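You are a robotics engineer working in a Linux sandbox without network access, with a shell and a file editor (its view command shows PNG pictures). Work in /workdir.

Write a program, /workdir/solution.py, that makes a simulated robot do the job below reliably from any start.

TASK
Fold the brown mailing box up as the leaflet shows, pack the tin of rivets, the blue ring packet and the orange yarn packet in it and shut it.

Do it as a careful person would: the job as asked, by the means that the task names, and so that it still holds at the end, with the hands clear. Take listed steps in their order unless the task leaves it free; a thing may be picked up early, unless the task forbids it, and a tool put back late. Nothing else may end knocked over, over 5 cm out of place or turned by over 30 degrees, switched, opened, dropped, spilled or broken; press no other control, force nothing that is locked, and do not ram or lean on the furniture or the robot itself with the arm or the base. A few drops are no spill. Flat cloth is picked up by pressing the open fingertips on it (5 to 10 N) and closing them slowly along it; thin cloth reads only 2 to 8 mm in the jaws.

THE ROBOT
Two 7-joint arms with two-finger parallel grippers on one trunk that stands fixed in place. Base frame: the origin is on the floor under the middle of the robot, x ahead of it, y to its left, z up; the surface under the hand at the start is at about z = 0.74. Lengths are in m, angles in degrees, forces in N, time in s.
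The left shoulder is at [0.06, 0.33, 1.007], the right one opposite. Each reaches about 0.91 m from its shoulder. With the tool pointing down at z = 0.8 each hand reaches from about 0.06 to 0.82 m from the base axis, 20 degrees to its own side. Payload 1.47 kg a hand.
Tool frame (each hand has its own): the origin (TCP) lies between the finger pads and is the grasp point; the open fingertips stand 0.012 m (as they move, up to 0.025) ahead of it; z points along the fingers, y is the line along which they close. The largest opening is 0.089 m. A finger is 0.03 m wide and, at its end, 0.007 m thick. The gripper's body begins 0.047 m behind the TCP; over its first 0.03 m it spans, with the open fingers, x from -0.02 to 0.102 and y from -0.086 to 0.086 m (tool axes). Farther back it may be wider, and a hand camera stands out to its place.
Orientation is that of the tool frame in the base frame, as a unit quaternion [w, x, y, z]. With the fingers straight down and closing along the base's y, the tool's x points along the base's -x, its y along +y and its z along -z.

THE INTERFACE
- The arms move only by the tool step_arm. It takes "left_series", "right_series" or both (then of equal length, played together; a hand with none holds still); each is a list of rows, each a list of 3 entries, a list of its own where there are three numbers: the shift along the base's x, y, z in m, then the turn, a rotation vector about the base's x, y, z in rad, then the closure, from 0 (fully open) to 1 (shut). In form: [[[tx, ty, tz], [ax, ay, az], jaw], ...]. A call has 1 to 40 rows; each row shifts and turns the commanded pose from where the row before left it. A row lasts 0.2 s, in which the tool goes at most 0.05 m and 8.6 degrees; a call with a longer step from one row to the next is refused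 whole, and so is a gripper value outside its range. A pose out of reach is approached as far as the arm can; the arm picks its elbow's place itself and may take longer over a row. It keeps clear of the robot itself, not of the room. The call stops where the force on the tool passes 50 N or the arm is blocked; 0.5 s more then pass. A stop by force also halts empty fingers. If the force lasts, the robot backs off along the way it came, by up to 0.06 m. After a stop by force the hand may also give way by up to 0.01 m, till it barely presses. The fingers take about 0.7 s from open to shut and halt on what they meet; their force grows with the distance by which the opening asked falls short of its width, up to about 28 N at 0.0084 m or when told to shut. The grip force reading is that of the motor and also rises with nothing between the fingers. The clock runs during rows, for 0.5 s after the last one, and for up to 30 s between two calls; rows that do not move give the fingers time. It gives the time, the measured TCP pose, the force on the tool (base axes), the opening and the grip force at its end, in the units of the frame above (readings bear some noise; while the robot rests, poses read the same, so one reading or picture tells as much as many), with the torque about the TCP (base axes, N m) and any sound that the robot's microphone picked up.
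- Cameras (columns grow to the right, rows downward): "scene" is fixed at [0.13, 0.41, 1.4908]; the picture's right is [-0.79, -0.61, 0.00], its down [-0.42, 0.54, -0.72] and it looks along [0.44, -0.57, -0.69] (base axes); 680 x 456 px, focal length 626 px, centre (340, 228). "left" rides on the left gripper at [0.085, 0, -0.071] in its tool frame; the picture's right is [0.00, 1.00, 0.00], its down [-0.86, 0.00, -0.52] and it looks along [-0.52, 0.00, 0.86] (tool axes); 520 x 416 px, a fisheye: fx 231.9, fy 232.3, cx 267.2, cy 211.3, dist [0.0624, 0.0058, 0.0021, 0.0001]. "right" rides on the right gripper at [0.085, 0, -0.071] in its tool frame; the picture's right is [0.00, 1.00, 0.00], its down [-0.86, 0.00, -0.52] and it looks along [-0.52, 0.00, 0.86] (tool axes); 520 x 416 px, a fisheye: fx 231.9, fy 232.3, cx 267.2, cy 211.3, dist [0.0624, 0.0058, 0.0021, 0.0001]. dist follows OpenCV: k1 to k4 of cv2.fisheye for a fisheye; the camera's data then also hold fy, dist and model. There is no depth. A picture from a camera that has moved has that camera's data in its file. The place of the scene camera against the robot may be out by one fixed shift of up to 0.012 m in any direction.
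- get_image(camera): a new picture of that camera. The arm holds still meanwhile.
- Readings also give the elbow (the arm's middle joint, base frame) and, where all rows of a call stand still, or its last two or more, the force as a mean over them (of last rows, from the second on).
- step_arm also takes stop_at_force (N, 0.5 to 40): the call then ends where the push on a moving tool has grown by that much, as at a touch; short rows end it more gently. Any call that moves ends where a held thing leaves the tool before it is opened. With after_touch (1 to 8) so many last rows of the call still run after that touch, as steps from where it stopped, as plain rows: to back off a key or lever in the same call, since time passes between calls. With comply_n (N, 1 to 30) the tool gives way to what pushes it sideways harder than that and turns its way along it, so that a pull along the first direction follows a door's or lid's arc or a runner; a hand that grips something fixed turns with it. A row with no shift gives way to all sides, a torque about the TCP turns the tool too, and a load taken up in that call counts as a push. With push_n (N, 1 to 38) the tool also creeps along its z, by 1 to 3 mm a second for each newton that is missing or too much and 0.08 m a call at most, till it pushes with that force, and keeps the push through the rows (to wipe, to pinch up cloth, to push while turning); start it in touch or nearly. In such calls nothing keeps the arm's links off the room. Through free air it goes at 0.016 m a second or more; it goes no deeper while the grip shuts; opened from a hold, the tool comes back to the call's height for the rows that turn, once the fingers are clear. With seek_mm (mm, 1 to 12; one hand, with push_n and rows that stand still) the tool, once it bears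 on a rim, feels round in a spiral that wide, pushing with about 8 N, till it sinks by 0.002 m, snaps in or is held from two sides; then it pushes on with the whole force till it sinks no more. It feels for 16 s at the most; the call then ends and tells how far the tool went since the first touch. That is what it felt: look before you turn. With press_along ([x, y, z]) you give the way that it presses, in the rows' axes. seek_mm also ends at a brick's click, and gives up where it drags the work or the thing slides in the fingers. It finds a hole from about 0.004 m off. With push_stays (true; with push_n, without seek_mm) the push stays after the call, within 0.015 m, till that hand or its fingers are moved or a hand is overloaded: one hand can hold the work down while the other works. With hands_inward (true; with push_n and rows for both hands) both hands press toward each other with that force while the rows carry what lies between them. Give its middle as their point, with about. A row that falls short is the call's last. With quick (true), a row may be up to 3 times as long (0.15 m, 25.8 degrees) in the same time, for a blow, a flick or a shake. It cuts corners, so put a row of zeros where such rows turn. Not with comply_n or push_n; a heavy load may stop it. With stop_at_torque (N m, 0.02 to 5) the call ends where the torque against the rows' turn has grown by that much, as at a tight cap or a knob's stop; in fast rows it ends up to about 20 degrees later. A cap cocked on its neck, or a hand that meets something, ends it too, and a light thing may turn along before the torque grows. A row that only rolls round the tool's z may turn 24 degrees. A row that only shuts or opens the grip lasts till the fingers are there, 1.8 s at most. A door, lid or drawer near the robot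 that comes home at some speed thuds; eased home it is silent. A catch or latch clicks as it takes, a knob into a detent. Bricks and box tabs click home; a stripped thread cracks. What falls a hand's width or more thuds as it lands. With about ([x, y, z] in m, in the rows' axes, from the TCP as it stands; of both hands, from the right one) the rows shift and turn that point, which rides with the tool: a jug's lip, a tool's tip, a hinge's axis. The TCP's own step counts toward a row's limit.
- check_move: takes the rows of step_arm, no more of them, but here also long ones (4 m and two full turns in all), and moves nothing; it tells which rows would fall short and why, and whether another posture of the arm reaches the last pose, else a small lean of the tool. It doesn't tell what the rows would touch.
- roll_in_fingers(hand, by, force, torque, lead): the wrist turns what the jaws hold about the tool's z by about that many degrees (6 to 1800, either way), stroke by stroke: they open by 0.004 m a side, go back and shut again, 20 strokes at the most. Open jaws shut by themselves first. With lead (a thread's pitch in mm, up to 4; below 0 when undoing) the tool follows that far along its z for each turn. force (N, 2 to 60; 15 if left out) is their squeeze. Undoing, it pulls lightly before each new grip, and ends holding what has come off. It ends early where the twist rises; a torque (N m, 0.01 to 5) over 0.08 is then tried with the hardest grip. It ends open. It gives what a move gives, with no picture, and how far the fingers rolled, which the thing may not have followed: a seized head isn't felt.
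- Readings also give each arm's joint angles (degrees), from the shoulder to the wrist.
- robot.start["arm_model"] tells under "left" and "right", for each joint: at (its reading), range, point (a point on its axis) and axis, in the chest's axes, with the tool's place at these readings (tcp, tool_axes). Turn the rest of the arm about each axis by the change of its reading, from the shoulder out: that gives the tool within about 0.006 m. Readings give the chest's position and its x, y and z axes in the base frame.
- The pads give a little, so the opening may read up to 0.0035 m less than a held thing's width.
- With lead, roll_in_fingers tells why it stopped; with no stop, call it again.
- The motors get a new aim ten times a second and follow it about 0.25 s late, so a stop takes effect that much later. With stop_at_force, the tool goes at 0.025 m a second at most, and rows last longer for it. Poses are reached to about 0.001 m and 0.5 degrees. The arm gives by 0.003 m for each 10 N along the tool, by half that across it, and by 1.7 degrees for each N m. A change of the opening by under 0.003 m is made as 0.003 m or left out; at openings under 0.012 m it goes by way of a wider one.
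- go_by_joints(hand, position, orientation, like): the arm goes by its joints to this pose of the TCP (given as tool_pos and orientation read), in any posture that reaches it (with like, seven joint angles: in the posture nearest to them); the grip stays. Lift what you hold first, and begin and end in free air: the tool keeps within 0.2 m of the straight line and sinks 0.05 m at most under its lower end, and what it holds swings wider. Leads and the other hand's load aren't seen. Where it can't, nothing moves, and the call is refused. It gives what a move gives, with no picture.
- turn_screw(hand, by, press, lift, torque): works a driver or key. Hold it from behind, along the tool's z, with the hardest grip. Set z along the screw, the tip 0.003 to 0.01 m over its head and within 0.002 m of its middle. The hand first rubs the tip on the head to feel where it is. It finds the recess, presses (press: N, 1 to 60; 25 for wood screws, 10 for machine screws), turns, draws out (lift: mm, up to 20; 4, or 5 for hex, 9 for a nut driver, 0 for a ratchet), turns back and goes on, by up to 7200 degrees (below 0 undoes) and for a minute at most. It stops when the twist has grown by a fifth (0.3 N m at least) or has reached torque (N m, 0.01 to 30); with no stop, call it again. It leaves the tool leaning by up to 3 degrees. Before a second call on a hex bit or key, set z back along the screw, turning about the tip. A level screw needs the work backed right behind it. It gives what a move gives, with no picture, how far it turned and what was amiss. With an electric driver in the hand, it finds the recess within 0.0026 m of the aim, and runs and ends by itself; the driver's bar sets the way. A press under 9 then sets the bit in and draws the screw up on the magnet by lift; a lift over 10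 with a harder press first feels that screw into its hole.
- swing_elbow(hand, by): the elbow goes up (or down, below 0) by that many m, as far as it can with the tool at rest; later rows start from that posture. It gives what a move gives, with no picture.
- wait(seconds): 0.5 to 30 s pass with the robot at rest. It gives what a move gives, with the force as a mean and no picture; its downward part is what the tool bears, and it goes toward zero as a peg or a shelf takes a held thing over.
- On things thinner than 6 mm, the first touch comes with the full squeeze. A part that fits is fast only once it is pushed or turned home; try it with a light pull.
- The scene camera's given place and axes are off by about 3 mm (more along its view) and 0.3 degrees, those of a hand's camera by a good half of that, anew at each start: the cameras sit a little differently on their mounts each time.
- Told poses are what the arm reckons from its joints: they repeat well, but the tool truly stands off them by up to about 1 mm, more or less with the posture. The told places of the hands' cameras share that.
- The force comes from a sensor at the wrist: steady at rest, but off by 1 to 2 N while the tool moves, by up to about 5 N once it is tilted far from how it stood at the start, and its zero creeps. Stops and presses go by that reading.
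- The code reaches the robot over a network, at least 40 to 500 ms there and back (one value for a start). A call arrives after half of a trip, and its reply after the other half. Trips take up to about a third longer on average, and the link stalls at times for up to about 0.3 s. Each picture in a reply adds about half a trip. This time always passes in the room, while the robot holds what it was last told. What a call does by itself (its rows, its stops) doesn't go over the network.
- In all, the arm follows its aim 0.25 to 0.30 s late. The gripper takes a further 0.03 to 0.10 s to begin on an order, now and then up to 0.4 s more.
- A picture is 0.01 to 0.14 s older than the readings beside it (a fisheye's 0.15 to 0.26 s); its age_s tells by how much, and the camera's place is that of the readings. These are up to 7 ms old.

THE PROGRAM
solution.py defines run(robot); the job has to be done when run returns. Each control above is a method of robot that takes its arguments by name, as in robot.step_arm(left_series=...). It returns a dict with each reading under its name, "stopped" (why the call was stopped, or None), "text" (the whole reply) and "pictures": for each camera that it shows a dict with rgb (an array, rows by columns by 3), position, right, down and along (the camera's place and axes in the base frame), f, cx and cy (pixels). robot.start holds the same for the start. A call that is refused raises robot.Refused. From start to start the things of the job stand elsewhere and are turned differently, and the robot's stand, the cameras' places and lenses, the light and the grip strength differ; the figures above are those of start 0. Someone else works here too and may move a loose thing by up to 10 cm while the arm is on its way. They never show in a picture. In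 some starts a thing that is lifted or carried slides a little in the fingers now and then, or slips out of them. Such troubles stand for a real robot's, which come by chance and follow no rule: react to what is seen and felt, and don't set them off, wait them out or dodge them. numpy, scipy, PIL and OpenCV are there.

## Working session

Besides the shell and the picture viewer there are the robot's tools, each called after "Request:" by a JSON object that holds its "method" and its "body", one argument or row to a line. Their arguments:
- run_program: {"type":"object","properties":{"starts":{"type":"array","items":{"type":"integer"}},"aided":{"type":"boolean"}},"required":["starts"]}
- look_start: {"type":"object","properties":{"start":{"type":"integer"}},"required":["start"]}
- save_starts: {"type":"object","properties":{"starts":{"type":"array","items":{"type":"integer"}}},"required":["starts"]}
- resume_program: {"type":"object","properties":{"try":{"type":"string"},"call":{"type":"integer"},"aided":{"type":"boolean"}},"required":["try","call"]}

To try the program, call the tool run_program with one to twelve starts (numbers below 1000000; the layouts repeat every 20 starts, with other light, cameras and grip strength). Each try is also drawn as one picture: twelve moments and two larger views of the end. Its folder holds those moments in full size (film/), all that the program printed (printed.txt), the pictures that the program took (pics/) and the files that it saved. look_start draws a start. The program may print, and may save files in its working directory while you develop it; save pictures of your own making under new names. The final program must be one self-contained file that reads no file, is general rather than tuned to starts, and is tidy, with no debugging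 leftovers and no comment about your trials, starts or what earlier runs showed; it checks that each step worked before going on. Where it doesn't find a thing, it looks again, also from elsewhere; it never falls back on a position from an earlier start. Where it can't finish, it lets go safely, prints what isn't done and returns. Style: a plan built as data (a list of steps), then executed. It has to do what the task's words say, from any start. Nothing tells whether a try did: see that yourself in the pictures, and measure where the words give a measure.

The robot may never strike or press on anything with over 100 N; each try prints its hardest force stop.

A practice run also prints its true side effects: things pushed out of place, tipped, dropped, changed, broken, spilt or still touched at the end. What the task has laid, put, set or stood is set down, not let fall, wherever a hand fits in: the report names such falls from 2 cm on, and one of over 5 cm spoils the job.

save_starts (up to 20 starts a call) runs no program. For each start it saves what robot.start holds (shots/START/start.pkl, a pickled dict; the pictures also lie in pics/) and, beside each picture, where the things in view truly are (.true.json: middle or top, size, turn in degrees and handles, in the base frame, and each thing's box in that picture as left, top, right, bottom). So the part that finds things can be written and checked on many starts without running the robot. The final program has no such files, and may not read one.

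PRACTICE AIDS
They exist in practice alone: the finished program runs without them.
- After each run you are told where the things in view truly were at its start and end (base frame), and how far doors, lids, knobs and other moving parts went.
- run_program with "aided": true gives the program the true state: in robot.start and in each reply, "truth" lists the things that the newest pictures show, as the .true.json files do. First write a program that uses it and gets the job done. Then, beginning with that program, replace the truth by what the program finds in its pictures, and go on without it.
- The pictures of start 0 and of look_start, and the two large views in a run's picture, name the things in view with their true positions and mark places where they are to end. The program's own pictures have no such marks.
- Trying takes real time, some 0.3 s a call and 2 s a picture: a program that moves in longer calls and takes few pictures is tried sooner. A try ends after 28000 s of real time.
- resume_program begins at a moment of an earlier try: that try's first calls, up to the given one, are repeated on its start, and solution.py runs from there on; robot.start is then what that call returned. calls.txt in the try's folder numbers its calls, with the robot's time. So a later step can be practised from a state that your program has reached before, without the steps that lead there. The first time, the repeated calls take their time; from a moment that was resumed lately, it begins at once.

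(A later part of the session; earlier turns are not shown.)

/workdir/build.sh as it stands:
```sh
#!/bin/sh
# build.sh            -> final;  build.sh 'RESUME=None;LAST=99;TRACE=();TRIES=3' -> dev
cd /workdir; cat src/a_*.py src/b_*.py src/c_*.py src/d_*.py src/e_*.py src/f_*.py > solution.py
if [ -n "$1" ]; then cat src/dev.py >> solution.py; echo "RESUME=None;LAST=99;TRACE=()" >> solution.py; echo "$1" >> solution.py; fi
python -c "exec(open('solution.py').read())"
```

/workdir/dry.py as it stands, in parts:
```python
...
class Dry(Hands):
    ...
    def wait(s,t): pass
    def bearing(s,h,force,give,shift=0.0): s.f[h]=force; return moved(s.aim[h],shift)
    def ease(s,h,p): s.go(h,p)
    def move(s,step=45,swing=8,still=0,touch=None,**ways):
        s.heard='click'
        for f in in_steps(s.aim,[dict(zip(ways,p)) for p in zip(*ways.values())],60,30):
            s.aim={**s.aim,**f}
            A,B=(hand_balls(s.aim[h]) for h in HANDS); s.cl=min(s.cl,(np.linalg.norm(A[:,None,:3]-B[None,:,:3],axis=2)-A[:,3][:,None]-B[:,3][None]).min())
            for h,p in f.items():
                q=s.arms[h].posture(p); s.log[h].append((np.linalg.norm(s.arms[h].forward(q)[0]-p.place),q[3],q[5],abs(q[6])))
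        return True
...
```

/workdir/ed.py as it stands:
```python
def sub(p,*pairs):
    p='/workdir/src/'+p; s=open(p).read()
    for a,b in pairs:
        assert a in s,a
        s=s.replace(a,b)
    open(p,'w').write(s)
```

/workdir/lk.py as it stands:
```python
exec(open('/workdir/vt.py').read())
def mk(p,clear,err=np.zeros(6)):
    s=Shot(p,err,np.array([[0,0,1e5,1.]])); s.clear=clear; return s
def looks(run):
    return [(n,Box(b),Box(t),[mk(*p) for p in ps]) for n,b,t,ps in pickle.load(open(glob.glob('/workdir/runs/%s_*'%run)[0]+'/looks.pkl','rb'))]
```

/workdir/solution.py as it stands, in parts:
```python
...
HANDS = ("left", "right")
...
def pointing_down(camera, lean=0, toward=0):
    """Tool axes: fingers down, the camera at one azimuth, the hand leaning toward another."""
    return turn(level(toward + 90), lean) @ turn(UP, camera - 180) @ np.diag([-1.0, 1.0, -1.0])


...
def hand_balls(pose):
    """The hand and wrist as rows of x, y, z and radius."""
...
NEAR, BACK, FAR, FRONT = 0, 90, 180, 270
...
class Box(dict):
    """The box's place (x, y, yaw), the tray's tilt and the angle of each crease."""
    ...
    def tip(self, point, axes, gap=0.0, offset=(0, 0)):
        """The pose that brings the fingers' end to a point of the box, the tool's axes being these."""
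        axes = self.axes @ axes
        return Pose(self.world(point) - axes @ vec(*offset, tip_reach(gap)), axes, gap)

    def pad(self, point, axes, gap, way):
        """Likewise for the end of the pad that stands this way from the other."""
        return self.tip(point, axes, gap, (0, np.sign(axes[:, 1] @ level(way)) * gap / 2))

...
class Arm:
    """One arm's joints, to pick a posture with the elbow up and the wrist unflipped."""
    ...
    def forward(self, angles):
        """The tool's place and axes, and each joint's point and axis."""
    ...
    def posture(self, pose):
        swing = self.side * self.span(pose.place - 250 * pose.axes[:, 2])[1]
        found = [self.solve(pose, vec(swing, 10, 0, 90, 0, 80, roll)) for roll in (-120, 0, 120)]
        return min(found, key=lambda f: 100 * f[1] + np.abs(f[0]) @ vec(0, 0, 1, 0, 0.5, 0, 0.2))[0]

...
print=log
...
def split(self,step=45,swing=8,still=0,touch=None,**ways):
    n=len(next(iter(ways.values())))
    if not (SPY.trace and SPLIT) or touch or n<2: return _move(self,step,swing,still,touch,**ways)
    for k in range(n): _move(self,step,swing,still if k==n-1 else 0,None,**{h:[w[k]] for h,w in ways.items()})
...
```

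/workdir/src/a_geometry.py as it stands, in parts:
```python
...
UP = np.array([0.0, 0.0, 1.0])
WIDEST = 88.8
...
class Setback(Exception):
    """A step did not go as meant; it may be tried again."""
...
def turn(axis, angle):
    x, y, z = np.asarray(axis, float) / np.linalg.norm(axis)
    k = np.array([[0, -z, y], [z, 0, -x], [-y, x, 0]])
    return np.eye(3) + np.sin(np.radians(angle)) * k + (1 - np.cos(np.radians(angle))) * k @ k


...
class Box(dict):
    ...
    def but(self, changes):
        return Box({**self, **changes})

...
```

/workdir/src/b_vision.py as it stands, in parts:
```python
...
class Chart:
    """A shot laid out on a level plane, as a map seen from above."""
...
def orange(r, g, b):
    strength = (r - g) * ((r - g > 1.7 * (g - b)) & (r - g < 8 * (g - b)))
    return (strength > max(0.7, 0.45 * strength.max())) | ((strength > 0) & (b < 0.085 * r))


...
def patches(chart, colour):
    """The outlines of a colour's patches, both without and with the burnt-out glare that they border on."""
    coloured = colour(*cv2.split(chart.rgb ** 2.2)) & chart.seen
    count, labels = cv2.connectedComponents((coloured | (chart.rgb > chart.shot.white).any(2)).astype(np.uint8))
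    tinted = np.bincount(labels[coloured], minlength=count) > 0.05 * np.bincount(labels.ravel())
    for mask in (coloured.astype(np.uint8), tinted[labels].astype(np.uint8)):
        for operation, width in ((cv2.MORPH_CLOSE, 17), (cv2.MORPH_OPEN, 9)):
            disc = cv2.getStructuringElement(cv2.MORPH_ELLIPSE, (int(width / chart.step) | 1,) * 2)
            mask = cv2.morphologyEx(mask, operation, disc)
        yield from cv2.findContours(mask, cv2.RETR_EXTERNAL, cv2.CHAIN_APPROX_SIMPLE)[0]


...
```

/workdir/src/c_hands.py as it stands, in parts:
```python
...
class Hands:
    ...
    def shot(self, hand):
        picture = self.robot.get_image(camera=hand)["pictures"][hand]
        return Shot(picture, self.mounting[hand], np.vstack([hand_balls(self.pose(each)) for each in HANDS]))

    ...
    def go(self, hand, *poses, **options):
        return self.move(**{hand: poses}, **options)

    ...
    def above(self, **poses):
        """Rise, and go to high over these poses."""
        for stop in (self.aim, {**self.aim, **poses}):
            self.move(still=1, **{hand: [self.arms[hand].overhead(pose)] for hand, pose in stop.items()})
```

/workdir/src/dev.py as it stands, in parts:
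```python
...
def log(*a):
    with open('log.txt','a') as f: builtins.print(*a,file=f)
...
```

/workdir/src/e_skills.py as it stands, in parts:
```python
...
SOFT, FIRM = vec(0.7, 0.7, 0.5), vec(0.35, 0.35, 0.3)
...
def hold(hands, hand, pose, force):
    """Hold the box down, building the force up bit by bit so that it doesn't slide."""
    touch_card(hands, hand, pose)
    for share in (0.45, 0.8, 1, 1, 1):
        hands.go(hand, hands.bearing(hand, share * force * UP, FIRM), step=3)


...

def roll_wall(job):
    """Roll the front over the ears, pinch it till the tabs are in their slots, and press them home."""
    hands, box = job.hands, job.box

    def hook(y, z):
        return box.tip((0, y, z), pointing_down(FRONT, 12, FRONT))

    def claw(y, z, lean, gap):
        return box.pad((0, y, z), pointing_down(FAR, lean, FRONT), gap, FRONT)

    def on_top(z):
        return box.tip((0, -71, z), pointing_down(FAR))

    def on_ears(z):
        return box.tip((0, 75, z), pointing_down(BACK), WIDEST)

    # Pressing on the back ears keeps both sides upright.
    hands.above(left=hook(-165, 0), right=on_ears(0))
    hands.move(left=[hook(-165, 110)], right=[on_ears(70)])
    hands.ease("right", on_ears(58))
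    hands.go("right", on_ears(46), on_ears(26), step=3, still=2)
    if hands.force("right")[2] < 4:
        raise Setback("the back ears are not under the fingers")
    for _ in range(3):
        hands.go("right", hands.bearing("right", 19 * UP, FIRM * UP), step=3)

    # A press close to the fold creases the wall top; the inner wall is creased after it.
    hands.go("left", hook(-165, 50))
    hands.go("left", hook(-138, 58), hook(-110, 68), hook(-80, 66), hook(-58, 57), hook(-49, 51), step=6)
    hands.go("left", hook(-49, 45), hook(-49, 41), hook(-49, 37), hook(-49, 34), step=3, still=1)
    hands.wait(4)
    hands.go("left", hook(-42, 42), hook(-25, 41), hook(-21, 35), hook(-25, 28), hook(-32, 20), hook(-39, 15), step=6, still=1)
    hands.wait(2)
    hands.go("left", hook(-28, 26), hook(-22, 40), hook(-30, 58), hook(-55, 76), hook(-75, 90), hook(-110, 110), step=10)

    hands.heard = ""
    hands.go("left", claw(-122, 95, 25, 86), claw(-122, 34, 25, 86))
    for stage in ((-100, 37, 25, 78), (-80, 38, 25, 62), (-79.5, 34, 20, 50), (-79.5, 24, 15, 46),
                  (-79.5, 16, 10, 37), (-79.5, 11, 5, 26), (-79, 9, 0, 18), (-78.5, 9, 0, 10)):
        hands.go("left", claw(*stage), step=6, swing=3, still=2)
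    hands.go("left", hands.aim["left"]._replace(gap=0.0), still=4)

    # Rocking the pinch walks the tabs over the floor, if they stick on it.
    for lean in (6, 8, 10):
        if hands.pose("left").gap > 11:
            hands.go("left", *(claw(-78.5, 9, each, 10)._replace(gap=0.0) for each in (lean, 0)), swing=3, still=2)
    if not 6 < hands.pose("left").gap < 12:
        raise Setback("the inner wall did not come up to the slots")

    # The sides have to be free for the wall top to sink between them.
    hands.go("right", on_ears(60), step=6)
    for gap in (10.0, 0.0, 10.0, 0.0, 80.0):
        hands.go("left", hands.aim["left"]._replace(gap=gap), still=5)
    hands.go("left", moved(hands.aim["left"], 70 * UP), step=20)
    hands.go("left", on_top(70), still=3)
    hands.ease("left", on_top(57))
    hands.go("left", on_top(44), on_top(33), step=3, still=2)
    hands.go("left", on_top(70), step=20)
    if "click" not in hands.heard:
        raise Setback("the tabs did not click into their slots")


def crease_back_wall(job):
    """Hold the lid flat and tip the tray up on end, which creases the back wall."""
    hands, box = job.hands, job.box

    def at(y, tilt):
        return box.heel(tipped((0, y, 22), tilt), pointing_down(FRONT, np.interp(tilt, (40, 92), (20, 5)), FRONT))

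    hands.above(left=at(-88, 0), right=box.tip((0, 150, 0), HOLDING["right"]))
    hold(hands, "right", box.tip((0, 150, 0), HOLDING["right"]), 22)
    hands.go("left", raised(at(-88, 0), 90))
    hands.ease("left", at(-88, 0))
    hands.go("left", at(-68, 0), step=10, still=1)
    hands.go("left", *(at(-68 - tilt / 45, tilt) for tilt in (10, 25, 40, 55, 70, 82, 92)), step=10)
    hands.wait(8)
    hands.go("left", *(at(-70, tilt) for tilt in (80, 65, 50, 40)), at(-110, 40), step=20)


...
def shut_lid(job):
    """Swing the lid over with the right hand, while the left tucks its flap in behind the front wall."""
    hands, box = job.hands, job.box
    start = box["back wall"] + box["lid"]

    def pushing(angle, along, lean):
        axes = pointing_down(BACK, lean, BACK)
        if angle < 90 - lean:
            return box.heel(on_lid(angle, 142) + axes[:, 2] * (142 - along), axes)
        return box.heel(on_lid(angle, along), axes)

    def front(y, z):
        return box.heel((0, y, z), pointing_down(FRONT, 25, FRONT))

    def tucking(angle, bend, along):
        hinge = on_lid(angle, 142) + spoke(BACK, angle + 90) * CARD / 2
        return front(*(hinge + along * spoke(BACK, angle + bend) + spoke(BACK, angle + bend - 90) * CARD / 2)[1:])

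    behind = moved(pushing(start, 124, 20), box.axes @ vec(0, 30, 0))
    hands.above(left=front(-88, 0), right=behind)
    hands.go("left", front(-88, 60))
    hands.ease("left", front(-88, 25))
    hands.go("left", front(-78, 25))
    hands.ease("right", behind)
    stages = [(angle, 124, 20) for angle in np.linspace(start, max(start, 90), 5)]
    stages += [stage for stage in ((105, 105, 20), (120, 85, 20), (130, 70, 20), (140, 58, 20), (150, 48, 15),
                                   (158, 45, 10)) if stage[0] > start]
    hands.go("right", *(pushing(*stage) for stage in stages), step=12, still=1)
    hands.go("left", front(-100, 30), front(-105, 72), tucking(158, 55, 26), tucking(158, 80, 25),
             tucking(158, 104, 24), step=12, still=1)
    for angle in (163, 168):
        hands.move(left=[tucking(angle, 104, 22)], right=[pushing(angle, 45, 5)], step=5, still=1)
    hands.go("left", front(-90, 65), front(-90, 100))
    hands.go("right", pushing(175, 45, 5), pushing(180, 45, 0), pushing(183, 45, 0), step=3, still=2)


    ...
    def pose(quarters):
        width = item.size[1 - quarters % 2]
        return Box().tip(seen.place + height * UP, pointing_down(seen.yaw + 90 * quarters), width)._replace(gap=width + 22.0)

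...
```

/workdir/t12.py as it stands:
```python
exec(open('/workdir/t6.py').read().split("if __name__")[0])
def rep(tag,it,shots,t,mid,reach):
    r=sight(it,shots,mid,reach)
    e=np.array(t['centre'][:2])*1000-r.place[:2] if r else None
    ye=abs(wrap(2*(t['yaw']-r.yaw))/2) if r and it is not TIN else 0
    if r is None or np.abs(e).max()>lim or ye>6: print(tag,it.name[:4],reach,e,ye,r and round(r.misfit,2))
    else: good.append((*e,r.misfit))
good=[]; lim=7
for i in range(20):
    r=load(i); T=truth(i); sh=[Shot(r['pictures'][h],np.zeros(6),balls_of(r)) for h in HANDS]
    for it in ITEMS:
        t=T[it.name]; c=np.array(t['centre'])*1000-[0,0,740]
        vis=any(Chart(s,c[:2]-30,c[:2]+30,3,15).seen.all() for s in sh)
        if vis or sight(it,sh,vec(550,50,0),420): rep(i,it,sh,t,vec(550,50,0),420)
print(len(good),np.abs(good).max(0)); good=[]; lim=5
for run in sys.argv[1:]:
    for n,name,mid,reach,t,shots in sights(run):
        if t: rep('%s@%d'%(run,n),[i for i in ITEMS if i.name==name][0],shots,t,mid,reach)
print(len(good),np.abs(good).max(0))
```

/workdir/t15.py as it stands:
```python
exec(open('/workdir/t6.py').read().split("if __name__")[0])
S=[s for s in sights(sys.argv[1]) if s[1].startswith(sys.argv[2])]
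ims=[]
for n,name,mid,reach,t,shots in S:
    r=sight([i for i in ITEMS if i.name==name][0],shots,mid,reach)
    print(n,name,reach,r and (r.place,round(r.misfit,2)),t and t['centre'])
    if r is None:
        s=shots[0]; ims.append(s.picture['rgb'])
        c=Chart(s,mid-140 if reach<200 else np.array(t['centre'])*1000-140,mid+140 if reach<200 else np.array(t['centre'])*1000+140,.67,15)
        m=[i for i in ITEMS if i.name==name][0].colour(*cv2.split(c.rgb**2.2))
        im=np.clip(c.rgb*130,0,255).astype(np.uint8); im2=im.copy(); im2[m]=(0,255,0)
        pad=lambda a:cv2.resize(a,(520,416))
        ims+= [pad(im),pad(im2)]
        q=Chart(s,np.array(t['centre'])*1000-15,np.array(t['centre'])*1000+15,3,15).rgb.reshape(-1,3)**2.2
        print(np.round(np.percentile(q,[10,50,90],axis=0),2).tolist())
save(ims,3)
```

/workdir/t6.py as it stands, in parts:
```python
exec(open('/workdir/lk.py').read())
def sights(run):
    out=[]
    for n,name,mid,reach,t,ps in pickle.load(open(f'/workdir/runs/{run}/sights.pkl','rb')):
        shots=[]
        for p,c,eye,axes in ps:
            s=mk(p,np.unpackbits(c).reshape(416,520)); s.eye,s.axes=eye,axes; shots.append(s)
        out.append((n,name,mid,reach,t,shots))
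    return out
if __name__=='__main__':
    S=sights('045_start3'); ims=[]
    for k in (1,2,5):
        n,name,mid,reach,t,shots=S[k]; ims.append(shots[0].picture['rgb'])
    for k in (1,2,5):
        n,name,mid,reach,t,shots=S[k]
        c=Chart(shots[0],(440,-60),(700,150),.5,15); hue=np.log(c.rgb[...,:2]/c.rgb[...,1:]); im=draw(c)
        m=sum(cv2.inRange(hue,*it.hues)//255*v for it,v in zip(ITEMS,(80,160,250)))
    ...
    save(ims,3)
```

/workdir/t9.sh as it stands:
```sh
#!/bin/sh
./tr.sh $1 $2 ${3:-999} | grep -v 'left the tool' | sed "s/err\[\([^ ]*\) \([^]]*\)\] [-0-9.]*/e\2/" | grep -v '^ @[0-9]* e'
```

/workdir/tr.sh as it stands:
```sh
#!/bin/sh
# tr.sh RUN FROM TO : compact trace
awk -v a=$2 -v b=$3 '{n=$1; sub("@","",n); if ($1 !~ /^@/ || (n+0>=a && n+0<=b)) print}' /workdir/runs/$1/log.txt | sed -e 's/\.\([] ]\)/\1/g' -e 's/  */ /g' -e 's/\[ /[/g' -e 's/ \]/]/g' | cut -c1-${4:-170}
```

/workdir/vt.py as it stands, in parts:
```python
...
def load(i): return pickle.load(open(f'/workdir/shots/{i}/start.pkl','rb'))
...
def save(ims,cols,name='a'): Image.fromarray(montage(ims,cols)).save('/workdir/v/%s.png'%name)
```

```bash
cd /workdir; cat > t16.py <<'E'
import pickle,itertools
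exec(open('/workdir/solution.py').read().split('# ======================= DEV')[0])
np.set_printoptions(suppress=True,precision=0,linewidth=200)
start=pickle.load(open('/workdir/shots/0/start.pkl','rb'))
A={h:Arm(h,start) for h in HANDS}
def chain(h,p):
    q=A[h].posture(p); place,tool,pts,ax=A[h].forward(q)
    P=[pts[3],pts[4],pts[5],pts[6],place-130*tool[:,2]]
    return np.vstack([np.linspace(a,b,8) for a,b in zip(P,P[1:])]),q,np.linalg.norm(place-p.place)
def ev(l,r):
    a,ql,ml=chain('left',l); b,qr,mr=chain('right',r)
    HA,HB=hand_balls(l),hand_balls(r)
    return '%3.0f c%3.0f j4 %3.0f j6 %3.0f/%3.0f%s'%(np.linalg.norm(a[:,None]-b[None],axis=2).min(),(np.linalg.norm(HA[:,None,:3]-HB[None,:,:3],axis=2)-HA[:,3][:,None]-HB[:,3][None]).min(),ql[3],ql[5],qr[5],' MISS' if max(ml,mr)>2 else '')
if __name__=='__main__':
  for name,px,gap,rx,z,lean,tw in (('g@100',-45,80,62,100,10,75),('g',-45,9,62,45,10,75),('a',-45,9,55,45,25,90),('b',-30,9,55,45,25,90),('c',-30,9,58,45,30,80),('d',30,9,-55,45,25,90),('e',45,9,-55,45,22,90),('f',45,9,-55,45,22,105),('f80',45,80,-55,45,22,90),('a80',-45,80,55,45,22,90)):
    o=[]
    for x,y in ((550,-123),(500,-170),(422,-100),(424,-205)):
        box=Box(x=x,y=y,yaw=180)
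        o.append(ev(box.pad((px,-78.5,9),pointing_down(FAR),gap,FRONT) if gap<20 else box.tip((px,-73,12),pointing_down(FAR),gap),box.tip((rx,-68,z),pointing_down(BACK,lean,tw))))
    print('%6s'%name,' | '.join(o))
E
python t16.py
```

```text
 g@100  90 c 16 j4  76 j6  54/ 39 |  96 c 16 j4  80 j6  52/ 36 | 102 c 16 j4 112 j6  39/ 33 | 104 c 16 j4  90 j6  48/ 36
     g 101 c 21 j4  77 j6  54/ 30 | 105 c 21 j4  80 j6  53/ 26 | 109 c 21 j4 112 j6  39/ 23 | 109 c 21 j4  90 j6  48/ 24
     a 120 c 16 j4  77 j6  54/ 31 | 121 c 16 j4  80 j6  53/ 31 | 122 c 16 j4 112 j6  39/ 22 | 122 c 16 j4  90 j6  48/ 29
     b 110 c  2 j4  81 j6  52/ 31 | 110 c  2 j4  84 j6  51/ 31 | 110 c  2 j4 115 j6  38/ 22 | 111 c  2 j4  94 j6  47/ 29
     c 130 c 13 j4  81 j6  52/ 25 | 130 c 13 j4  84 j6  51/ 27 | 130 c 13 j4 115 j6  38/ 18 | 130 c 13 j4  94 j6  47/ 26
     d 111 c  2 j4  97 j6  45/ 42 | 111 c  2 j4  98 j6  45/ 39 | 111 c  2 j4 125 j6  34/ 30 | 111 c  2 j4 104 j6  42/ 35
     e 119 c -1 j4 100 j6  44/ 40 | 119 c -1 j4 101 j6  44/ 38 | 119 c -1 j4 127 j6  33/ 30 | 119 c -1 j4 107 j6  41/ 34
     f 131 c -3 j4 100 j6  44/ 52 | 131 c -3 j4 101 j6  44/ 45 | 131 c -3 j4 127 j6  33/ 39 | 131 c -3 j4 107 j6  41/ 41
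   f80 119 c -5 j4 100 j6  44/ 40 | 119 c -5 j4 101 j6  43/ 38 | 119 c -5 j4 127 j6  32/ 30 | 119 c -5 j4 106 j6  41/ 34
   a80 112 c 13 j4  76 j6  54/ 32 | 114 c 13 j4  80 j6  52/ 30 | 116 c 13 j4 112 j6  39/ 22 | 116 c 13 j4  90 j6  48/ 28
```

```bash
cd /workdir; python - <<'E'
s=open('src/e_skills.py').read()
a=s.index('def roll_wall(job):'); b=s.index('def crease_back_wall')
new='''def roll_wall(job):
    """Roll the front over the ears, pinch it till the tabs are at their slots, and press them home."""
    hands, box = job.hands, job.box

    def hook(y, z):
        return box.tip((0, y, z), pointing_down(FRONT, 12, FRONT))

    def claw(y, z, lean, gap):
        return box.pad((-42, y, z), pointing_down(FAR, lean, FRONT), gap, FRONT)

    def on_ears(z):
        return box.tip((0, 75, z), pointing_down(BACK), WIDEST)

    def on_top(y, z):
        return box.tip((57, y, z), pointing_down(BACK, 25, 80))

    def pinch(*gaps):
        for gap in gaps:
            hands.go("left", hands.aim["left"]._replace(gap=gap), still=4)

    # Pressing on the back ears keeps both sides upright.
    hands.above(left=hook(-165, 0), right=on_ears(0))
    hands.move(left=[hook(-165, 110)], right=[on_ears(70)])
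    hands.ease("right", on_ears(58))
    hands.go("right", on_ears(46), on_ears(26), step=3, still=2)
    if hands.force("right")[2] < 4:
        raise Setback("the back ears are not under the fingers")
    for _ in range(3):
        hands.go("right", hands.bearing("right", 19 * UP, FIRM * UP), step=3)

    hands.go("left", hook(-165, 50))
    hands.go("left", hook(-138, 58), hook(-110, 68), hook(-80, 66), hook(-58, 57), hook(-42, 47), hook(-25, 43),
             hook(-21, 36), hook(-25, 28), hook(-32, 20), hook(-39, 15), step=6, still=1)
    job.box = box.but({"wall top": 38, "inner wall": 58})
    hands.wait(4)
    hands.go("left", hook(-28, 26), hook(-22, 40), hook(-30, 58), hook(-55, 76), hook(-75, 90), hook(-110, 110), step=10)
    hands.go("left", claw(-122, 95, 25, 86), claw(-122, 34, 25, 86))
    for stage in ((-100, 37, 25, 78), (-80, 38, 25, 62), (-79.5, 34, 20, 50), (-79.5, 24, 15, 46),
                  (-79.5, 16, 10, 37), (-79.5, 11, 5, 26), (-79, 9, 0, 18), (-78.5, 9, 0, 10)):
        hands.go("left", claw(*stage), step=6, swing=3, still=2)
    hands.heard = ""
    pinch(0.0)
    if not 6 < hands.pose("left").gap < 12:
        raise Setback("the inner wall did not come up to the slots")

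    # The tabs sink only once the sides are free and the pinch is slack.
    hands.go("right", on_ears(100), on_top(-20, 104), step=25)
    pinch(10.0)
    hold(hands, "right", on_top(-68, 44), 18)
    pinch(0.0, 10.0)
    for force in (26, 30, 30, 30):
        hands.go("right", hands.bearing("right", force * UP, FIRM), step=3)
    pinch(80.0)
    hands.go("right", on_top(-45, 100), step=20)
    if "click" not in hands.heard:
        raise Setback("the tabs did not click into their slots")


'''
open('src/e_skills.py','w').write(s[:a]+new+s[b:])
E
./build.sh 'LAST=9;TRACE=(9,);TRIES=1;SPLIT=False;SHOW=["near side","front wall","wall top","inner wall","tilt"];RESUME=[("054_start0",9),("054_start8",9)]'
cat > t19.sh <<'E'
#!/bin/sh
awk '/^18 /{p=1;next} p&&/^Could|^19 /{exit} p' /workdir/runs/$1/log.txt | sed -e 's/\.\([] ]\)/\1/g' -e 's/  */ /g' -e 's/\[ /[/g' -e 's/ \]/]/g' -e 's/ g0//g' -e "s/err\[\([^ ]*\) \([^]]*\)\] [-0-9.]*/e\2/" -e 's/ t\[.*//' -e 's/ns=89 //' -e 's/fw=89 //'| grep '[lr]\['
E
chmod +x t19.sh; ./t19.sh 058_start32; echo; ./t19.sh 058_start21
```

```text
 @393 l[-0 -101 54] F[-0.4 -0 0.3] e-1.2 bw=41 flap=67
 @394 l[1 -101 19] F[-0.4 -0.2 0.2] e-1.2 bw=41 flap=67
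 @395 l[-0 -91 19] F[0.6 -0.4 0] e-0.2 bw=41 flap=67
 @396 l[0 -91 19] F[0.7 -0.2 -0.3] r[-0 251 109] F[-0.3 -0 0.1] e0.8 bw=41 flap=67
 @397 l[0 -91 19] F[0.3 0 -0.1] r[0 51 63] F[0.9 0 2] e0.8 bw=90 lid=65 flap=67
 @398 l[0 -73 70] F[-0.9 -1.7 0.2] r[0 51 63] F[0.8 1.7 1.5] e0.8 bw=90 lid=65 flap=103
 @399 l[1 -76 61] F[0.7 -1.1 0] r[-0 49 62] F[-0 2.9 2.6] e0.8 bw=91 lid=69 flap=102
 @400 l[0 -77 49] F[0.1 -1.7 0.2] r[0 49 58] F[0.5 1.4 3.3] e0.8 bw=90 lid=74 flap=102
 @401 l[1 -103 94] F[0.5 0.2 -0.3] r[0 48 57] F[-0.2 1.1 1.7] e0.8 bw=90 lid=76 flap=68
 @402 l[1 -103 95] F[0.1 0.2 -0.2] r[-0 47 50] F[2.9 1.5 8.7] e0.8 bw=91 lid=86 flap=38

 @432 l[0 -100 54] F[-0.1 0 -0.2] e-0.8 bw=41 flap=66
 @433 l[1 -100 19] F[0.1 -0.1 -0.1] e-0.8 bw=41 flap=66
 @434 l[0 -90 18] F[-0 -0.6 0.2] e2.2 bw=41 flap=66
 @435 l[0 -90 18] F[-0.2 -0.2 -0.1] r[1 249 110] F[-0.1 0.2 -0.2] e2.2 bw=41 flap=66
 @436 l[0 -90 18] F[-0.1 -0.2 -0.1] r[0 50 63] F[0.1 0.5 2] e2.2 bw=91 lid=68 flap=66
 @437 l[-0 -72 71] F[-1.2 -2.7 -0.1] r[0 50 63] F[0.8 1.9 2.5] e2.2 bw=90 lid=68 flap=102
 @438 l[-0 -74 60] F[-0.3 -1.7 0.1] r[-0 49 61] F[0.6 1.1 2.6] e2.2 bw=90 lid=72 flap=102
 @439 l[-0 -77 48] F[-0.3 -1.9 -0.1] r[-0 48 57] F[0.6 1 4.2] e2.2 bw=90 lid=78 flap=101
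 @440 l[-0 -102 94] F[-0.1 0.1 -0.2] r[-0 48 57] F[-0.2 0.7 2.7] e2.2 bw=89 lid=79 flap=95
 @441 l[0 -103 94] F[-0.1 0 -0.2] r[0 46 48] F[2.2 1.2 7.6] e2.2 bw=90 lid=91 flap=90
```

Request:
{"method": "resume_program", "body": {
  "try": "054_start0",
  "call": 179,
  "aided": true
}}

```text
start 0: the program ran to its end; ended at 473 s after 43 calls; force stops 0; side effects: none; picture: runs/059_start0/film.png
truly, at the start (base frame, m): brown mailing box middle [0.569, -0.113, 0.741], turned 158.0 degrees; tin of rivets middle [0.588, 0.152, 0.754], turned -38.0 degrees; brown mailing box inside top [0.568, -0.114, 0.743], turned 158.0 degrees; blue ring packet middle [0.638, 0.215, 0.754], turned -38.0 degrees; orange yarn packet middle [0.686, 0.276, 0.754], turned -38.0 degrees; brown mailing box right back ear middle [0.441, -0.167, 0.741], turned to 0.0 degrees (shut 90.0, open 0.0); brown mailing box back wall middle [0.532, -0.205, 0.741], turned to -0.0 degrees (shut 90.0, open 0.0); brown mailing box right lid wing middle [0.413, -0.262, 0.741], turned to 0.0 degrees (shut 90.0, open 0.0); brown mailing box right side middle [0.477, -0.076, 0.741], turned to 0.0 degrees (shut 90.0, open 0.0); brown mailing box lid middle [0.497, -0.292, 0.741], turned to 0.0 degrees (shut 90.0, open 0.0); small picking board middle [0.638, 0.215, 0.743], turned -38.0 degrees; brown mailing box left back ear middle [0.624, -0.241, 0.741], turned to 0.0 degrees (shut 90.0, open 0.0); brown mailing box left lid wing middle [0.579, -0.328, 0.741], turned to 0.0 degrees (shut 90.0, open 0.0); brown mailing box lid flap middle [0.464, -0.375, 0.741], turned to 0.0 degrees (shut 90.0, open 0.0); brown mailing box right front ear middle [0.515, 0.019, 0.741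], turned to -0.0 degrees (shut 90.0, open 0.0); brown mailing box left side middle [0.661, -0.149, 0.741], turned to -0.0 degrees (shut 90.0, open 0.0)
truly, at the end (base frame, m): brown mailing box middle [0.552, -0.123, 0.742], turned 177.0 degrees; tin of rivets middle [0.588, 0.152, 0.754], turned -38.0 degrees; brown mailing box inside top [0.552, -0.124, 0.743], turned 177.0 degrees; blue ring packet middle [0.638, 0.215, 0.754], turned -38.0 degrees; orange yarn packet middle [0.686, 0.276, 0.754], turned -38.0 degrees; brown mailing box wall top middle [0.556, -0.049, 0.787], turned to 89.3 degrees (shut 90.0, open 0.0); brown mailing box front wall middle [0.556, -0.046, 0.764], turned to 89.4 degrees (shut 90.0, open 0.0); brown mailing box right back ear middle [0.497, -0.193, 0.764], turned to 89.9 degrees (shut 90.0, open 0.0); brown mailing box inner wall middle [0.556, -0.053, 0.764], turned to 89.7 degrees (shut 90.0, open 0.0); brown mailing box left back ear middle [0.6, -0.199, 0.764], turned to 89.2 degrees (shut 90.0, open 0.0); brown mailing box left front ear middle [0.604, -0.052, 0.764], turned to 89.6 degrees (shut 90.0, open 0.0); brown mailing box back wall middle [0.547, -0.222, 0.742], turned to -0.0 degrees (shut 90.0, open 0.0); brown mailing box lid middle [0.542, -0.316, 0.741], turned to 0.0 degrees (shut 90.0, open 0.0); brown mailing box right side middle [0.475, -0.119, 0.764], turned to 89.3 degrees (shut 90.0, open 0.0); brown mailing box right lid wing middle [0.453, -0.314, 0.742], turned to 0.1 degrees (shut 90.0, open 0.0); brown mailing box left side middle [0.629, -0.127, 0.764], turned to 89.3 degrees (shut 90.0, open 0.0)
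truly, parts that move: brown mailing box right back ear turns from 90 (shut) to 0 (open) degrees: 0 at the start, 0 to 91.1 on the way, 89.9 at the end; brown mailing box back wall turns from 90 (shut) to 0 (open) degrees: -0 at the start, -0.8 to 0.3 on the way, -0 at the end; brown mailing box right lid wing turns from 90 (shut) to 0 (open) degrees: 0 at the start, 0 to 0.1 on the way, 0.1 at the end; brown mailing box right side turns from 90 (shut) to 0 (open) degrees: 0 at the start, 0 to 92.1 on the way, 89.3 at the end; brown mailing box lid turns from 90 (shut) to 0 (open) degrees: 0 at the start, -0.3 to 0 on the way, 0 at the end; brown mailing box left back ear turns from 90 (shut) to 0 (open) degrees: 0 at the start, 0 to 90.8 on the way, 89.2 at the end; brown mailing box left lid wing turns from 90 (shut) to 0 (open) degrees: 0 at the start, 0 to 0 on the way, 0 at the end; brown mailing box lid flap turns from 90 (shut) to 0 (open) degrees: 0 at the start, 0 to 0 on the way, 0 at the end
```

```bash
cd /workdir; ./t9.sh 059_start0 199 | cut -c1-150
```

```text
 @199 l[-43 -69 11] g18 F[-0.5 -0.3 2.7] r[-2 73 32] g92 F[2.2 0.1 16.6] e-0.2 ns=92 fw=89 wt=62 iw=105
 @200 l[-44 -73 10] g9 F[-2.2 -2.2 1.4] r[-2 73 32] g92 F[2.1 0.2 16.6] e-0.2 ns=92 fw=90 wt=63 iw=117
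 @201 l[-43 -73 10] g9 F[-2.5 -1.3 0.4] r[-2 73 32] g92 F[2.2 0.3 16.6] e-0.2 ns=92 fw=90 wt=63 iw=117
 @202 l[-43 -72 10] g9 F[0.1 -0.2 0.2] r[59 -20 103] g0 F[0 -0.1 0.1] e-0.2 ns=92 fw=90 wt=63 iw=117
 @203 l[-43 -72 10] g10 F[0 -0.3 0.2] r[58 -20 104] g0 F[-0.1 -0.1 0] e-0.2 ns=88 fw=90 wt=60 iw=119
 @204 l[-43 -72 9] g10 F[0.2 -0.2 0.1] r[58 -68 104] g0 F[-0.1 -0 0] e-0.2 ns=88 fw=90 wt=60 iw=119
 @205 l[-43 -72 10] g10 F[0.1 -0.7 0] r[58 -67 50] g0 F[-0.1 0.3 0.6] e-0.2 ns=88 fw=90 wt=60 iw=119
 @206 l[-43 -72 9] g10 F[-0.1 -0.7 0] r[58 -68 49] g0 F[1.5 0.9 3.7] e-0.2 ns=88 fw=90 wt=60 iw=119
 @207 l[-43 -72 9] g10 F[-0.6 -1 0] r[58 -68 49] g0 F[2.7 0.7 8.4] e-0.2 ns=88 fw=90 wt=61 iw=118
 @208 l[-43 -72 9] g10 F[-1.2 -1.2 0] r[58 -69 49] g0 F[1.8 1.2 10.8] e-0.2 ns=88 fw=90 wt=62 iw=117
 @209 l[-43 -72 9] g10 F[-1.4 -1.3 0] r[58 -69 48] g0 F[1.9 1.3 13.9] e-0.2 ns=88 fw=90 wt=67 iw=113
 @210 l[-43 -72 9] g9 F[-1.5 -1.6 0] r[58 -68 48] g0 F[2.3 1.6 15] e-0.2 ns=88 fw=90 wt=72 iw=108
 @211 l[-43 -72 9] g9 F[-1.1 -0.9 0] r[58 -68 48] g0 F[2.2 2 15] e-0.2 ns=88 fw=90 wt=74 iw=107
 @212 l[-43 -72 10] g10 F[0 0 -0.3] r[58 -68 47] g0 F[1.5 1.5 13.9] e-0.2 ns=89 fw=90 wt=78 iw=100
 @213 ['heard: click, click']
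 @213 l[-43 -72 10] g10 F[0 0 -0.3] r[58 -68 47] g0 F[2.1 1.1 18.3] e-0.2 ns=89 fw=90 wt=80 iw=99
 @214 l[-43 -72 10] g10 F[-0.1 -0.6 -0.3] r[58 -68 47] g0 F[3.9 2.3 24.7] e-0.2 ns=89 fw=90 wt=81 iw=98
 @215 l[-43 -72 10] g10 F[-0.2 -0.7 -0.1] r[58 -68 47] g0 F[2.6 2.4 25.5] e-0.2 ns=89 fw=90 wt=85 iw=96
 @216 l[-43 -72 10] g10 F[-0.1 -0.8 0.1] r[58 -68 46] g0 F[1.7 1.6 26.2] e-0.2 ns=89 fw=90 wt=90 iw=91
 @217 l[-43 -72 19] g80 F[0.1 -0.3 -0.1] r[58 -68 46] g0 F[1.5 1.5 26.1] e-0.2 ns=89 fw=90 wt=91 iw=90
 @218 l[-43 -72 19] g80 F[0.1 -0.5 0] r[57 -45 100] g0 F[0.4 -0.2 -0.1] e-0.2 ns=89 fw=89 wt=89 iw=90
9 nd lock its tabs @179 t472 [553 -124 177] ag[1.0] cl14 F4/27 j4 60/110 j5 18/54 j6 37/23 j7 113/107 | e-1 nbe=90/85 fbe=89 fw=89/85
END @222
```

```bash
cd /workdir; python - <<'E'
from ed import sub
sub('e_skills.py',
('pinch(10.0)','pinch(10.5)'),('pinch(0.0, 10.0)','pinch(0.0, 10.5)'),
('''    start = box["back wall"] + box["lid"]
''','''    start = min(box["back wall"], 55)
'''),
('''    stages = [(angle, 124, 20) for angle in np.linspace(start, max(start, 90), 5)]
    stages += [stage for stage in ((105, 105, 20), (120, 85, 20), (130, 70, 20), (140, 58, 20), (150, 48, 15),
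                                   (158, 45, 10)) if stage[0] > start]
''','''    stages = [(angle, 124, 20) for angle in np.linspace(start, 90, 5)]
    stages += [(105, 105, 20), (120, 85, 20), (130, 70, 20), (140, 58, 20), (150, 48, 15), (158, 45, 10)]
'''),
('''    for angle in (163, 168):
        hands.move(left=[tucking(angle, 104, 22)], right=[pushing(angle, 45, 5)], step=5, still=1)
''','''    for angle, tuck in ((163, tucking(163, 104, 22)), (168, tucking(168, 104, 22)), (172, front(-63.5, 55)),
                        (176, front(-66, 55))):
        hands.move(left=[tuck], right=[pushing(angle, 45, 5)], step=5, still=1)
'''),
('''pushing(175, 45, 5), pushing(180, 45, 0), pushing(183, 45, 0), step=3, still=2)''','''pushing(180, 45, 0), pushing(184, 45, 0), step=3, still=2)'''))
E
python t15.py 058_start31 orange | grep -v '^\[' ; python - <<'E'
from PIL import Image
im=Image.open('/workdir/v/a.png'); print(im.size); im.crop((0,0,1560,416)).save('/workdir/v/b.png')
E
python t15.py 058_start31 tin; python t15.py 058_start26 tin | tail -8;  python - <<'E'
from PIL import Image
a=Image.open('/workdir/v/a.png'); b=Image.open('/workdir/v/b.png'); c=Image.new('RGB',(1560,832)); c.paste(b,(0,0)); c.paste(a.crop((0,a.size[1]-416,1560,a.size[1])),(0,416)); c.save('/workdir/v/c.png')
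E
```

```text
8 orange yarn packet 420 (array([521.88, 282.53,   0.  ]), np.float64(0.06)) [0.52, 0.284, 0.754]
102 orange yarn packet 420 (array([521.02, 280.05,   0.  ]), np.float64(0.04)) [0.52, 0.284, 0.754]
292 orange yarn packet 420 (array([518.79, 288.77,   0.  ]), np.float64(0.03)) [0.52, 0.284, 0.754]
456 orange yarn packet 420 (array([520.27, 288.67,   0.  ]), np.float64(0.08)) [0.52, 0.284, 0.754]
460 orange yarn packet 140 None [0.52, 0.284, 0.754]
466 orange yarn packet 420 (array([519.18, 288.01,   0.  ]), np.float64(0.07)) [0.52, 0.284, 0.754]
470 orange yarn packet 140 (array([518.92, 282.23,   0.  ]), np.float64(0.06)) [0.52, 0.284, 0.754]
472 orange yarn packet 140 None [0.52, 0.284, 0.754]
478 orange yarn packet 420 (array([519.43, 288.87,   0.  ]), np.float64(0.08)) [0.52, 0.284, 0.754]
482 orange yarn packet 140 None [0.52, 0.284, 0.754]
(1560, 1248)
8 tin of rivets 420 (array([671.25, 235.66,   0.  ]), np.float64(0.11)) [0.67, 0.235, 0.754]
102 tin of rivets 420 None [0.67, 0.235, 0.754]
[[0.59, 0.47, 0.03], [0.79, 0.71, 0.09], [1.14, 0.95, 0.49]]
292 tin of rivets 420 None [0.67, 0.235, 0.754]
[[0.23, 0.16, 0.04], [0.76, 0.68, 0.13], [1.11, 0.98, 0.65]]
416 tin of rivets 420 None [0.67, 0.235, 0.754]
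[[1.0, 1.0, 1.0], [1.0, 1.0, 1.0], [1.0, 1.0, 1.0]]
420 tin of rivets 420 (array([671.32, 236.4 ,   0.  ]), np.float64(0.12)) [0.67, 0.235, 0.754]
424 tin of rivets 140 (array([669.02, 233.5 ,   0.  ]), np.float64(0.08)) [0.67, 0.235, 0.754]
426 tin of rivets 140 (array([668.82, 232.4 ,   0.  ]), np.float64(0.09)) [0.67, 0.235, 0.754]
438 tin of rivets 420 (array([ 472., -114.,    0.]), np.float64(0.06)) [0.47, -0.113, 0.751]
244 tin of rivets 420 None [0.642, 0.21, 0.754]
[[1.0, 1.0, 0.3], [1.0, 1.0, 1.0], [1.95, 1.58, 1.0]]
386 tin of rivets 420 None [0.642, 0.21, 0.754]
[[1.0, 1.0, 1.0], [1.0, 1.0, 1.0], [1.22, 1.03, 1.0]]
390 tin of rivets 420 (array([643.32, 211.62,   0.  ]), np.float64(0.13)) [0.642, 0.21, 0.754]
394 tin of rivets 140 (array([642.07, 210.87,   0.  ]), np.float64(0.08)) [0.642, 0.21, 0.754]
396 tin of rivets 140 (array([641.99, 209.6 ,   0.  ]), np.float64(0.07)) [0.642, 0.21, 0.754]
408 tin of rivets 420 (array([ 471., -121.,    0.]), np.float64(0.0)) [0.469, -0.122, 0.751]
```

View /workdir/v/c.png

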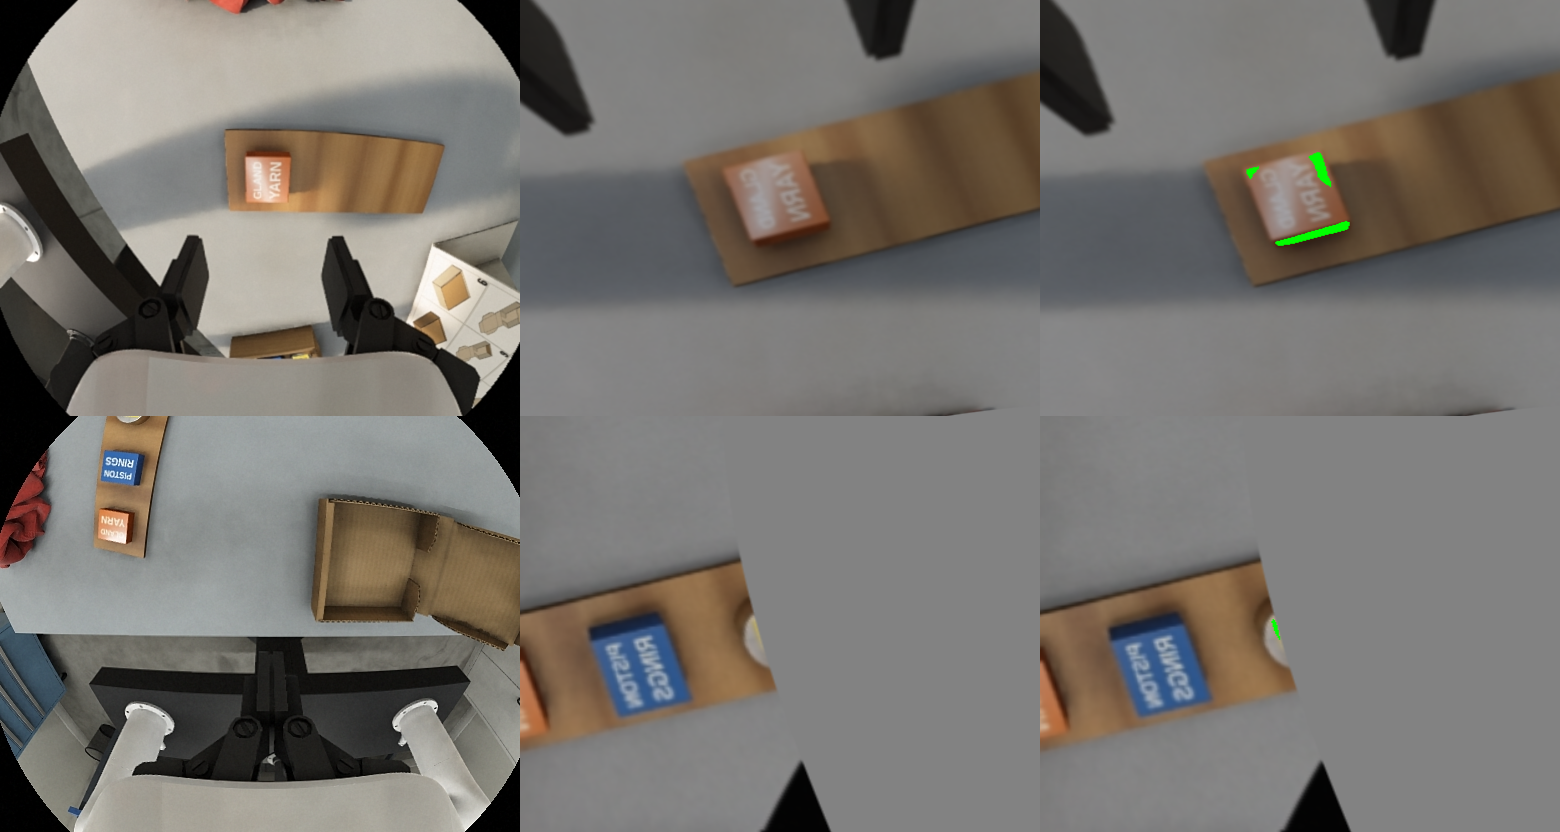

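```bash
cd /workdir; cat > t17.py <<'E'
exec(open('/workdir/t6.py').read().split("if __name__")[0])
import os
rows=[]; crops=[]
for run in sorted(os.listdir('runs')):
    if run[:3] not in('051','054','058') or not os.path.exists(f'runs/{run}/sights.pkl'): continue
    for n,name,mid,reach,t,shots in sights(run):
        if not name.startswith('orange') or not t: continue
        c=np.array(t['centre'])*1000-[0,0,740]
        for s in shots:
            ch=Chart(s,c[:2]-60,c[:2]+60,1,c[2]+8.5)
            L=(ch.points-c)@turn(UP,t['yaw']); 
            ins=(np.abs(L[...,0])<19)&(np.abs(L[...,1])<16); ring=(np.abs(L[...,0])<34)&(np.abs(L[...,1])<36)&~((np.abs(L[...,0])<31)&(np.abs(L[...,1])<30))
            if not ch.seen[ins].all() or ch.detail[ins].mean()<0.15: continue
            r,g,b=cv2.split(ch.rgb**2.2); hue=np.degrees(np.arctan2(r-g,g-b)); chroma=np.hypot(r-g,g-b)
            w=ins&(chroma>0.15)
            rows.append((run[:3]+run[9:],n,reach,*np.percentile(hue[w],[10,50,90]),*np.percentile(hue[ring&(chroma>.05)],[50,90]),*np.percentile(chroma[ins],[25,75]),np.median(chroma[ring])))
            crops.append(np.clip(ch.rgb*140,0,255).astype(np.uint8))
R=np.array([r[3:] for r in rows]); print(len(R)); print(np.percentile(R,[0,5,25,50,75,95,100],axis=0))
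o=np.argsort(R[:,1]-R[:,4])
for k in o[:10]: print(rows[k][:3],R[k])
save([crops[k] for k in list(o[:26])+list(np.argsort(R[:,6])[:26])],13)
E
python t17.py
```

```text
129
[[-133.05   20.75   51.9    50.68   55.19    0.1     0.45    0.03]
 [  29.84   55.55   64.59   53.03   56.98    0.28    0.67    0.11]
 [  56.08   62.56   68.47   55.73   60.63    0.73    1.08    0.29]
 [  58.65   65.33   71.53   56.7    62.21    0.96    1.26    0.46]
 [  61.35   67.53   72.99   58.55   67.42    1.2     1.43    0.53]
 [  64.53   70.52   75.95   61.88   78.48    1.61    1.8     0.63]
 [  66.35   72.46   89.34   67.01   82.      2.09    2.24    0.66]]
('05417', 387, 140) [-133.05   20.75   56.73   57.36   61.19    0.22    0.45    0.4 ]
('05417', 393, 420) [-30.41  24.09  51.9   58.81  64.39   0.31   0.66   0.46]
('05417', 8, 420) [17.74 40.29 59.59 63.89 80.49  0.72  0.84  0.46]
('05417', 397, 420) [44.96 56.44 63.14 63.55 78.16  1.03  1.2   0.5 ]
('0547', 8, 420) [53.43 62.51 67.63 62.43 81.79  1.29  1.41  0.27]
('0547', 382, 420) [53.75 62.91 69.89 67.01 82.    1.43  1.58  0.34]
('05839', 8, 420) [50.82 59.38 67.04 53.55 74.19  1.05  1.22  0.53]
('05821', 251, 420) [58.61 63.7  68.58 60.85 78.21  1.19  1.29  0.38]
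('05821', 8, 420) [58.4  63.63 67.12 59.77 78.13  1.14  1.25  0.41]
('0543', 8, 420) [57.36 63.43 68.47 56.09 77.79  1.31  1.46  0.37]
```

View /workdir/v/a.png

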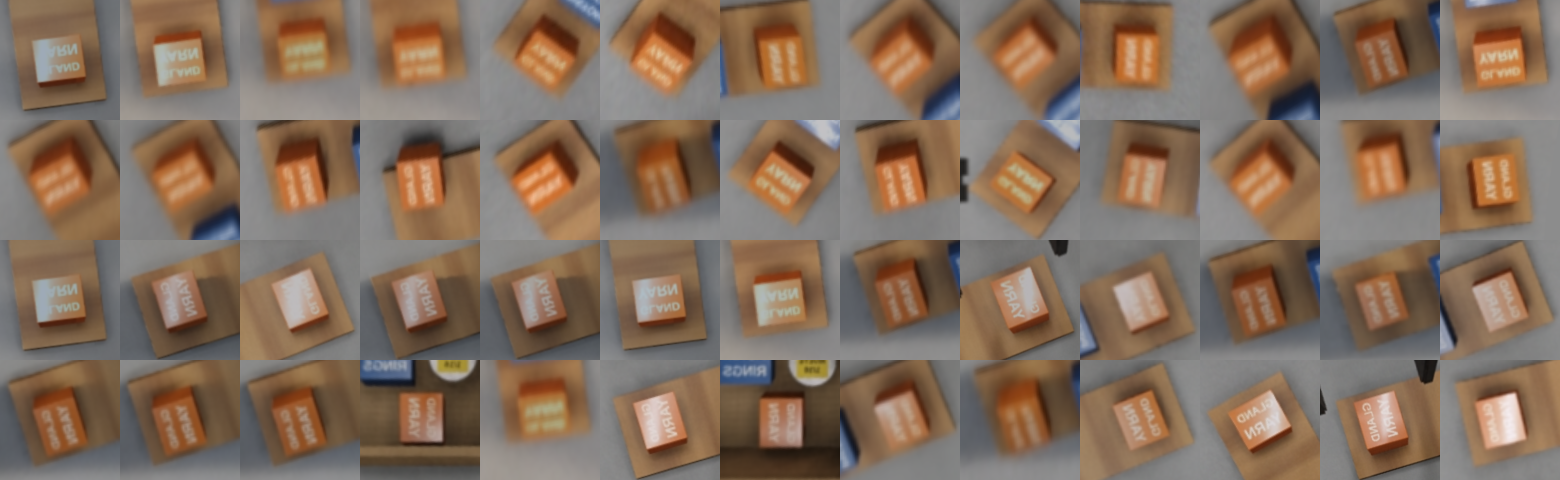

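```bash
cd /workdir; python - <<'E'
from ed import sub
sub('b_vision.py',
('''    """The outlines of a colour's patches, both without and with the burnt-out glare that they border on."""
    coloured = colour(*cv2.split(chart.rgb ** 2.2)) & chart.seen
    count, labels = cv2.connectedComponents((coloured | (chart.rgb > chart.shot.white).any(2)).astype(np.uint8))
    tinted = np.bincount(labels[coloured], minlength=count) > 0.05 * np.bincount(labels.ravel())
    for mask in (coloured.astype(np.uint8), tinted[labels].astype(np.uint8)):
        for operation''','''    """The outlines of a colour's patches, taking in more and more of the glare that they border on."""
    light = chart.rgb ** 2.2
    coloured = colour(*cv2.split(light)) & chart.seen
    for glare in (np.inf, chart.shot.white ** 2.2, 1.7, 1.4, 1.15, 0.95):
        count, labels = cv2.connectedComponents((coloured | (light > glare).any(2)).astype(np.uint8))
        tinted = np.bincount(labels[coloured], minlength=count) > 0.05 * np.bincount(labels.ravel())
        mask = tinted[labels].astype(np.uint8)
        for operation'''))
E
sed -i 's/^good=\[\]; lim=7/good=[]; lim=8/; s/good=\[\]; lim=5/good=[]; lim=8.5/' t12.py; sed -i 's/if t: rep(/if t and any(Chart(s,np.array(t["centre"][:2])*1000-30,np.array(t["centre"][:2])*1000+30,3,15).seen.all() for s in shots): rep(/' t12.py;  time python t12.py $(ls runs | grep -E '^05[148]_')
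```

```text
60 [6.08 5.14 0.23]
054_start4@446 oran 420 [ 1.37 -6.29] 88.65980529785156 0.06
058_start31@472 oran 140 None 0 None
058_start31@482 oran 140 [1.18 2.01] 7.5085296630859375 0.1
058_start32@374 oran 140 [ 7.1  -1.79] 88.75854110717773 0.06
058_start38@232 blue 420 [ 4. -2.] 13.0 0.01
058_start38@378 blue 420 [ 3. -3.] 13.0 0.01
237 [6.21 7.7  0.2 ]
real	3m48.621s
user	2m42.226s
sys	0m14.583s
```

```bash
cd /workdir; cat > t18.py <<'E'
exec(open('/workdir/t6.py').read().split("if __name__")[0])
ims=[]
for run,k in (('058_start31',472),('058_start31',482),('058_start32',374)):
  for n,name,mid,reach,t,shots in sights(run):
    if n==k:
        c=np.array(t['centre'])*1000; ch=Chart(shots[0],c-90,c+90,1,15); L=ch.rgb**2.2; col=orange(*cv2.split(L))
        ims.append(np.clip(ch.rgb*150,0,255).astype(np.uint8))
        for gl in (np.inf,1.7,1.4,1.15,.95,.8):
            m=np.zeros((180,180,3),np.uint8); m[(L>gl).any(2)]=150; m[col]=(255,120,0); ims.append(m)
save(ims,7)
E
python t18.py
```

```text
(no output)
```

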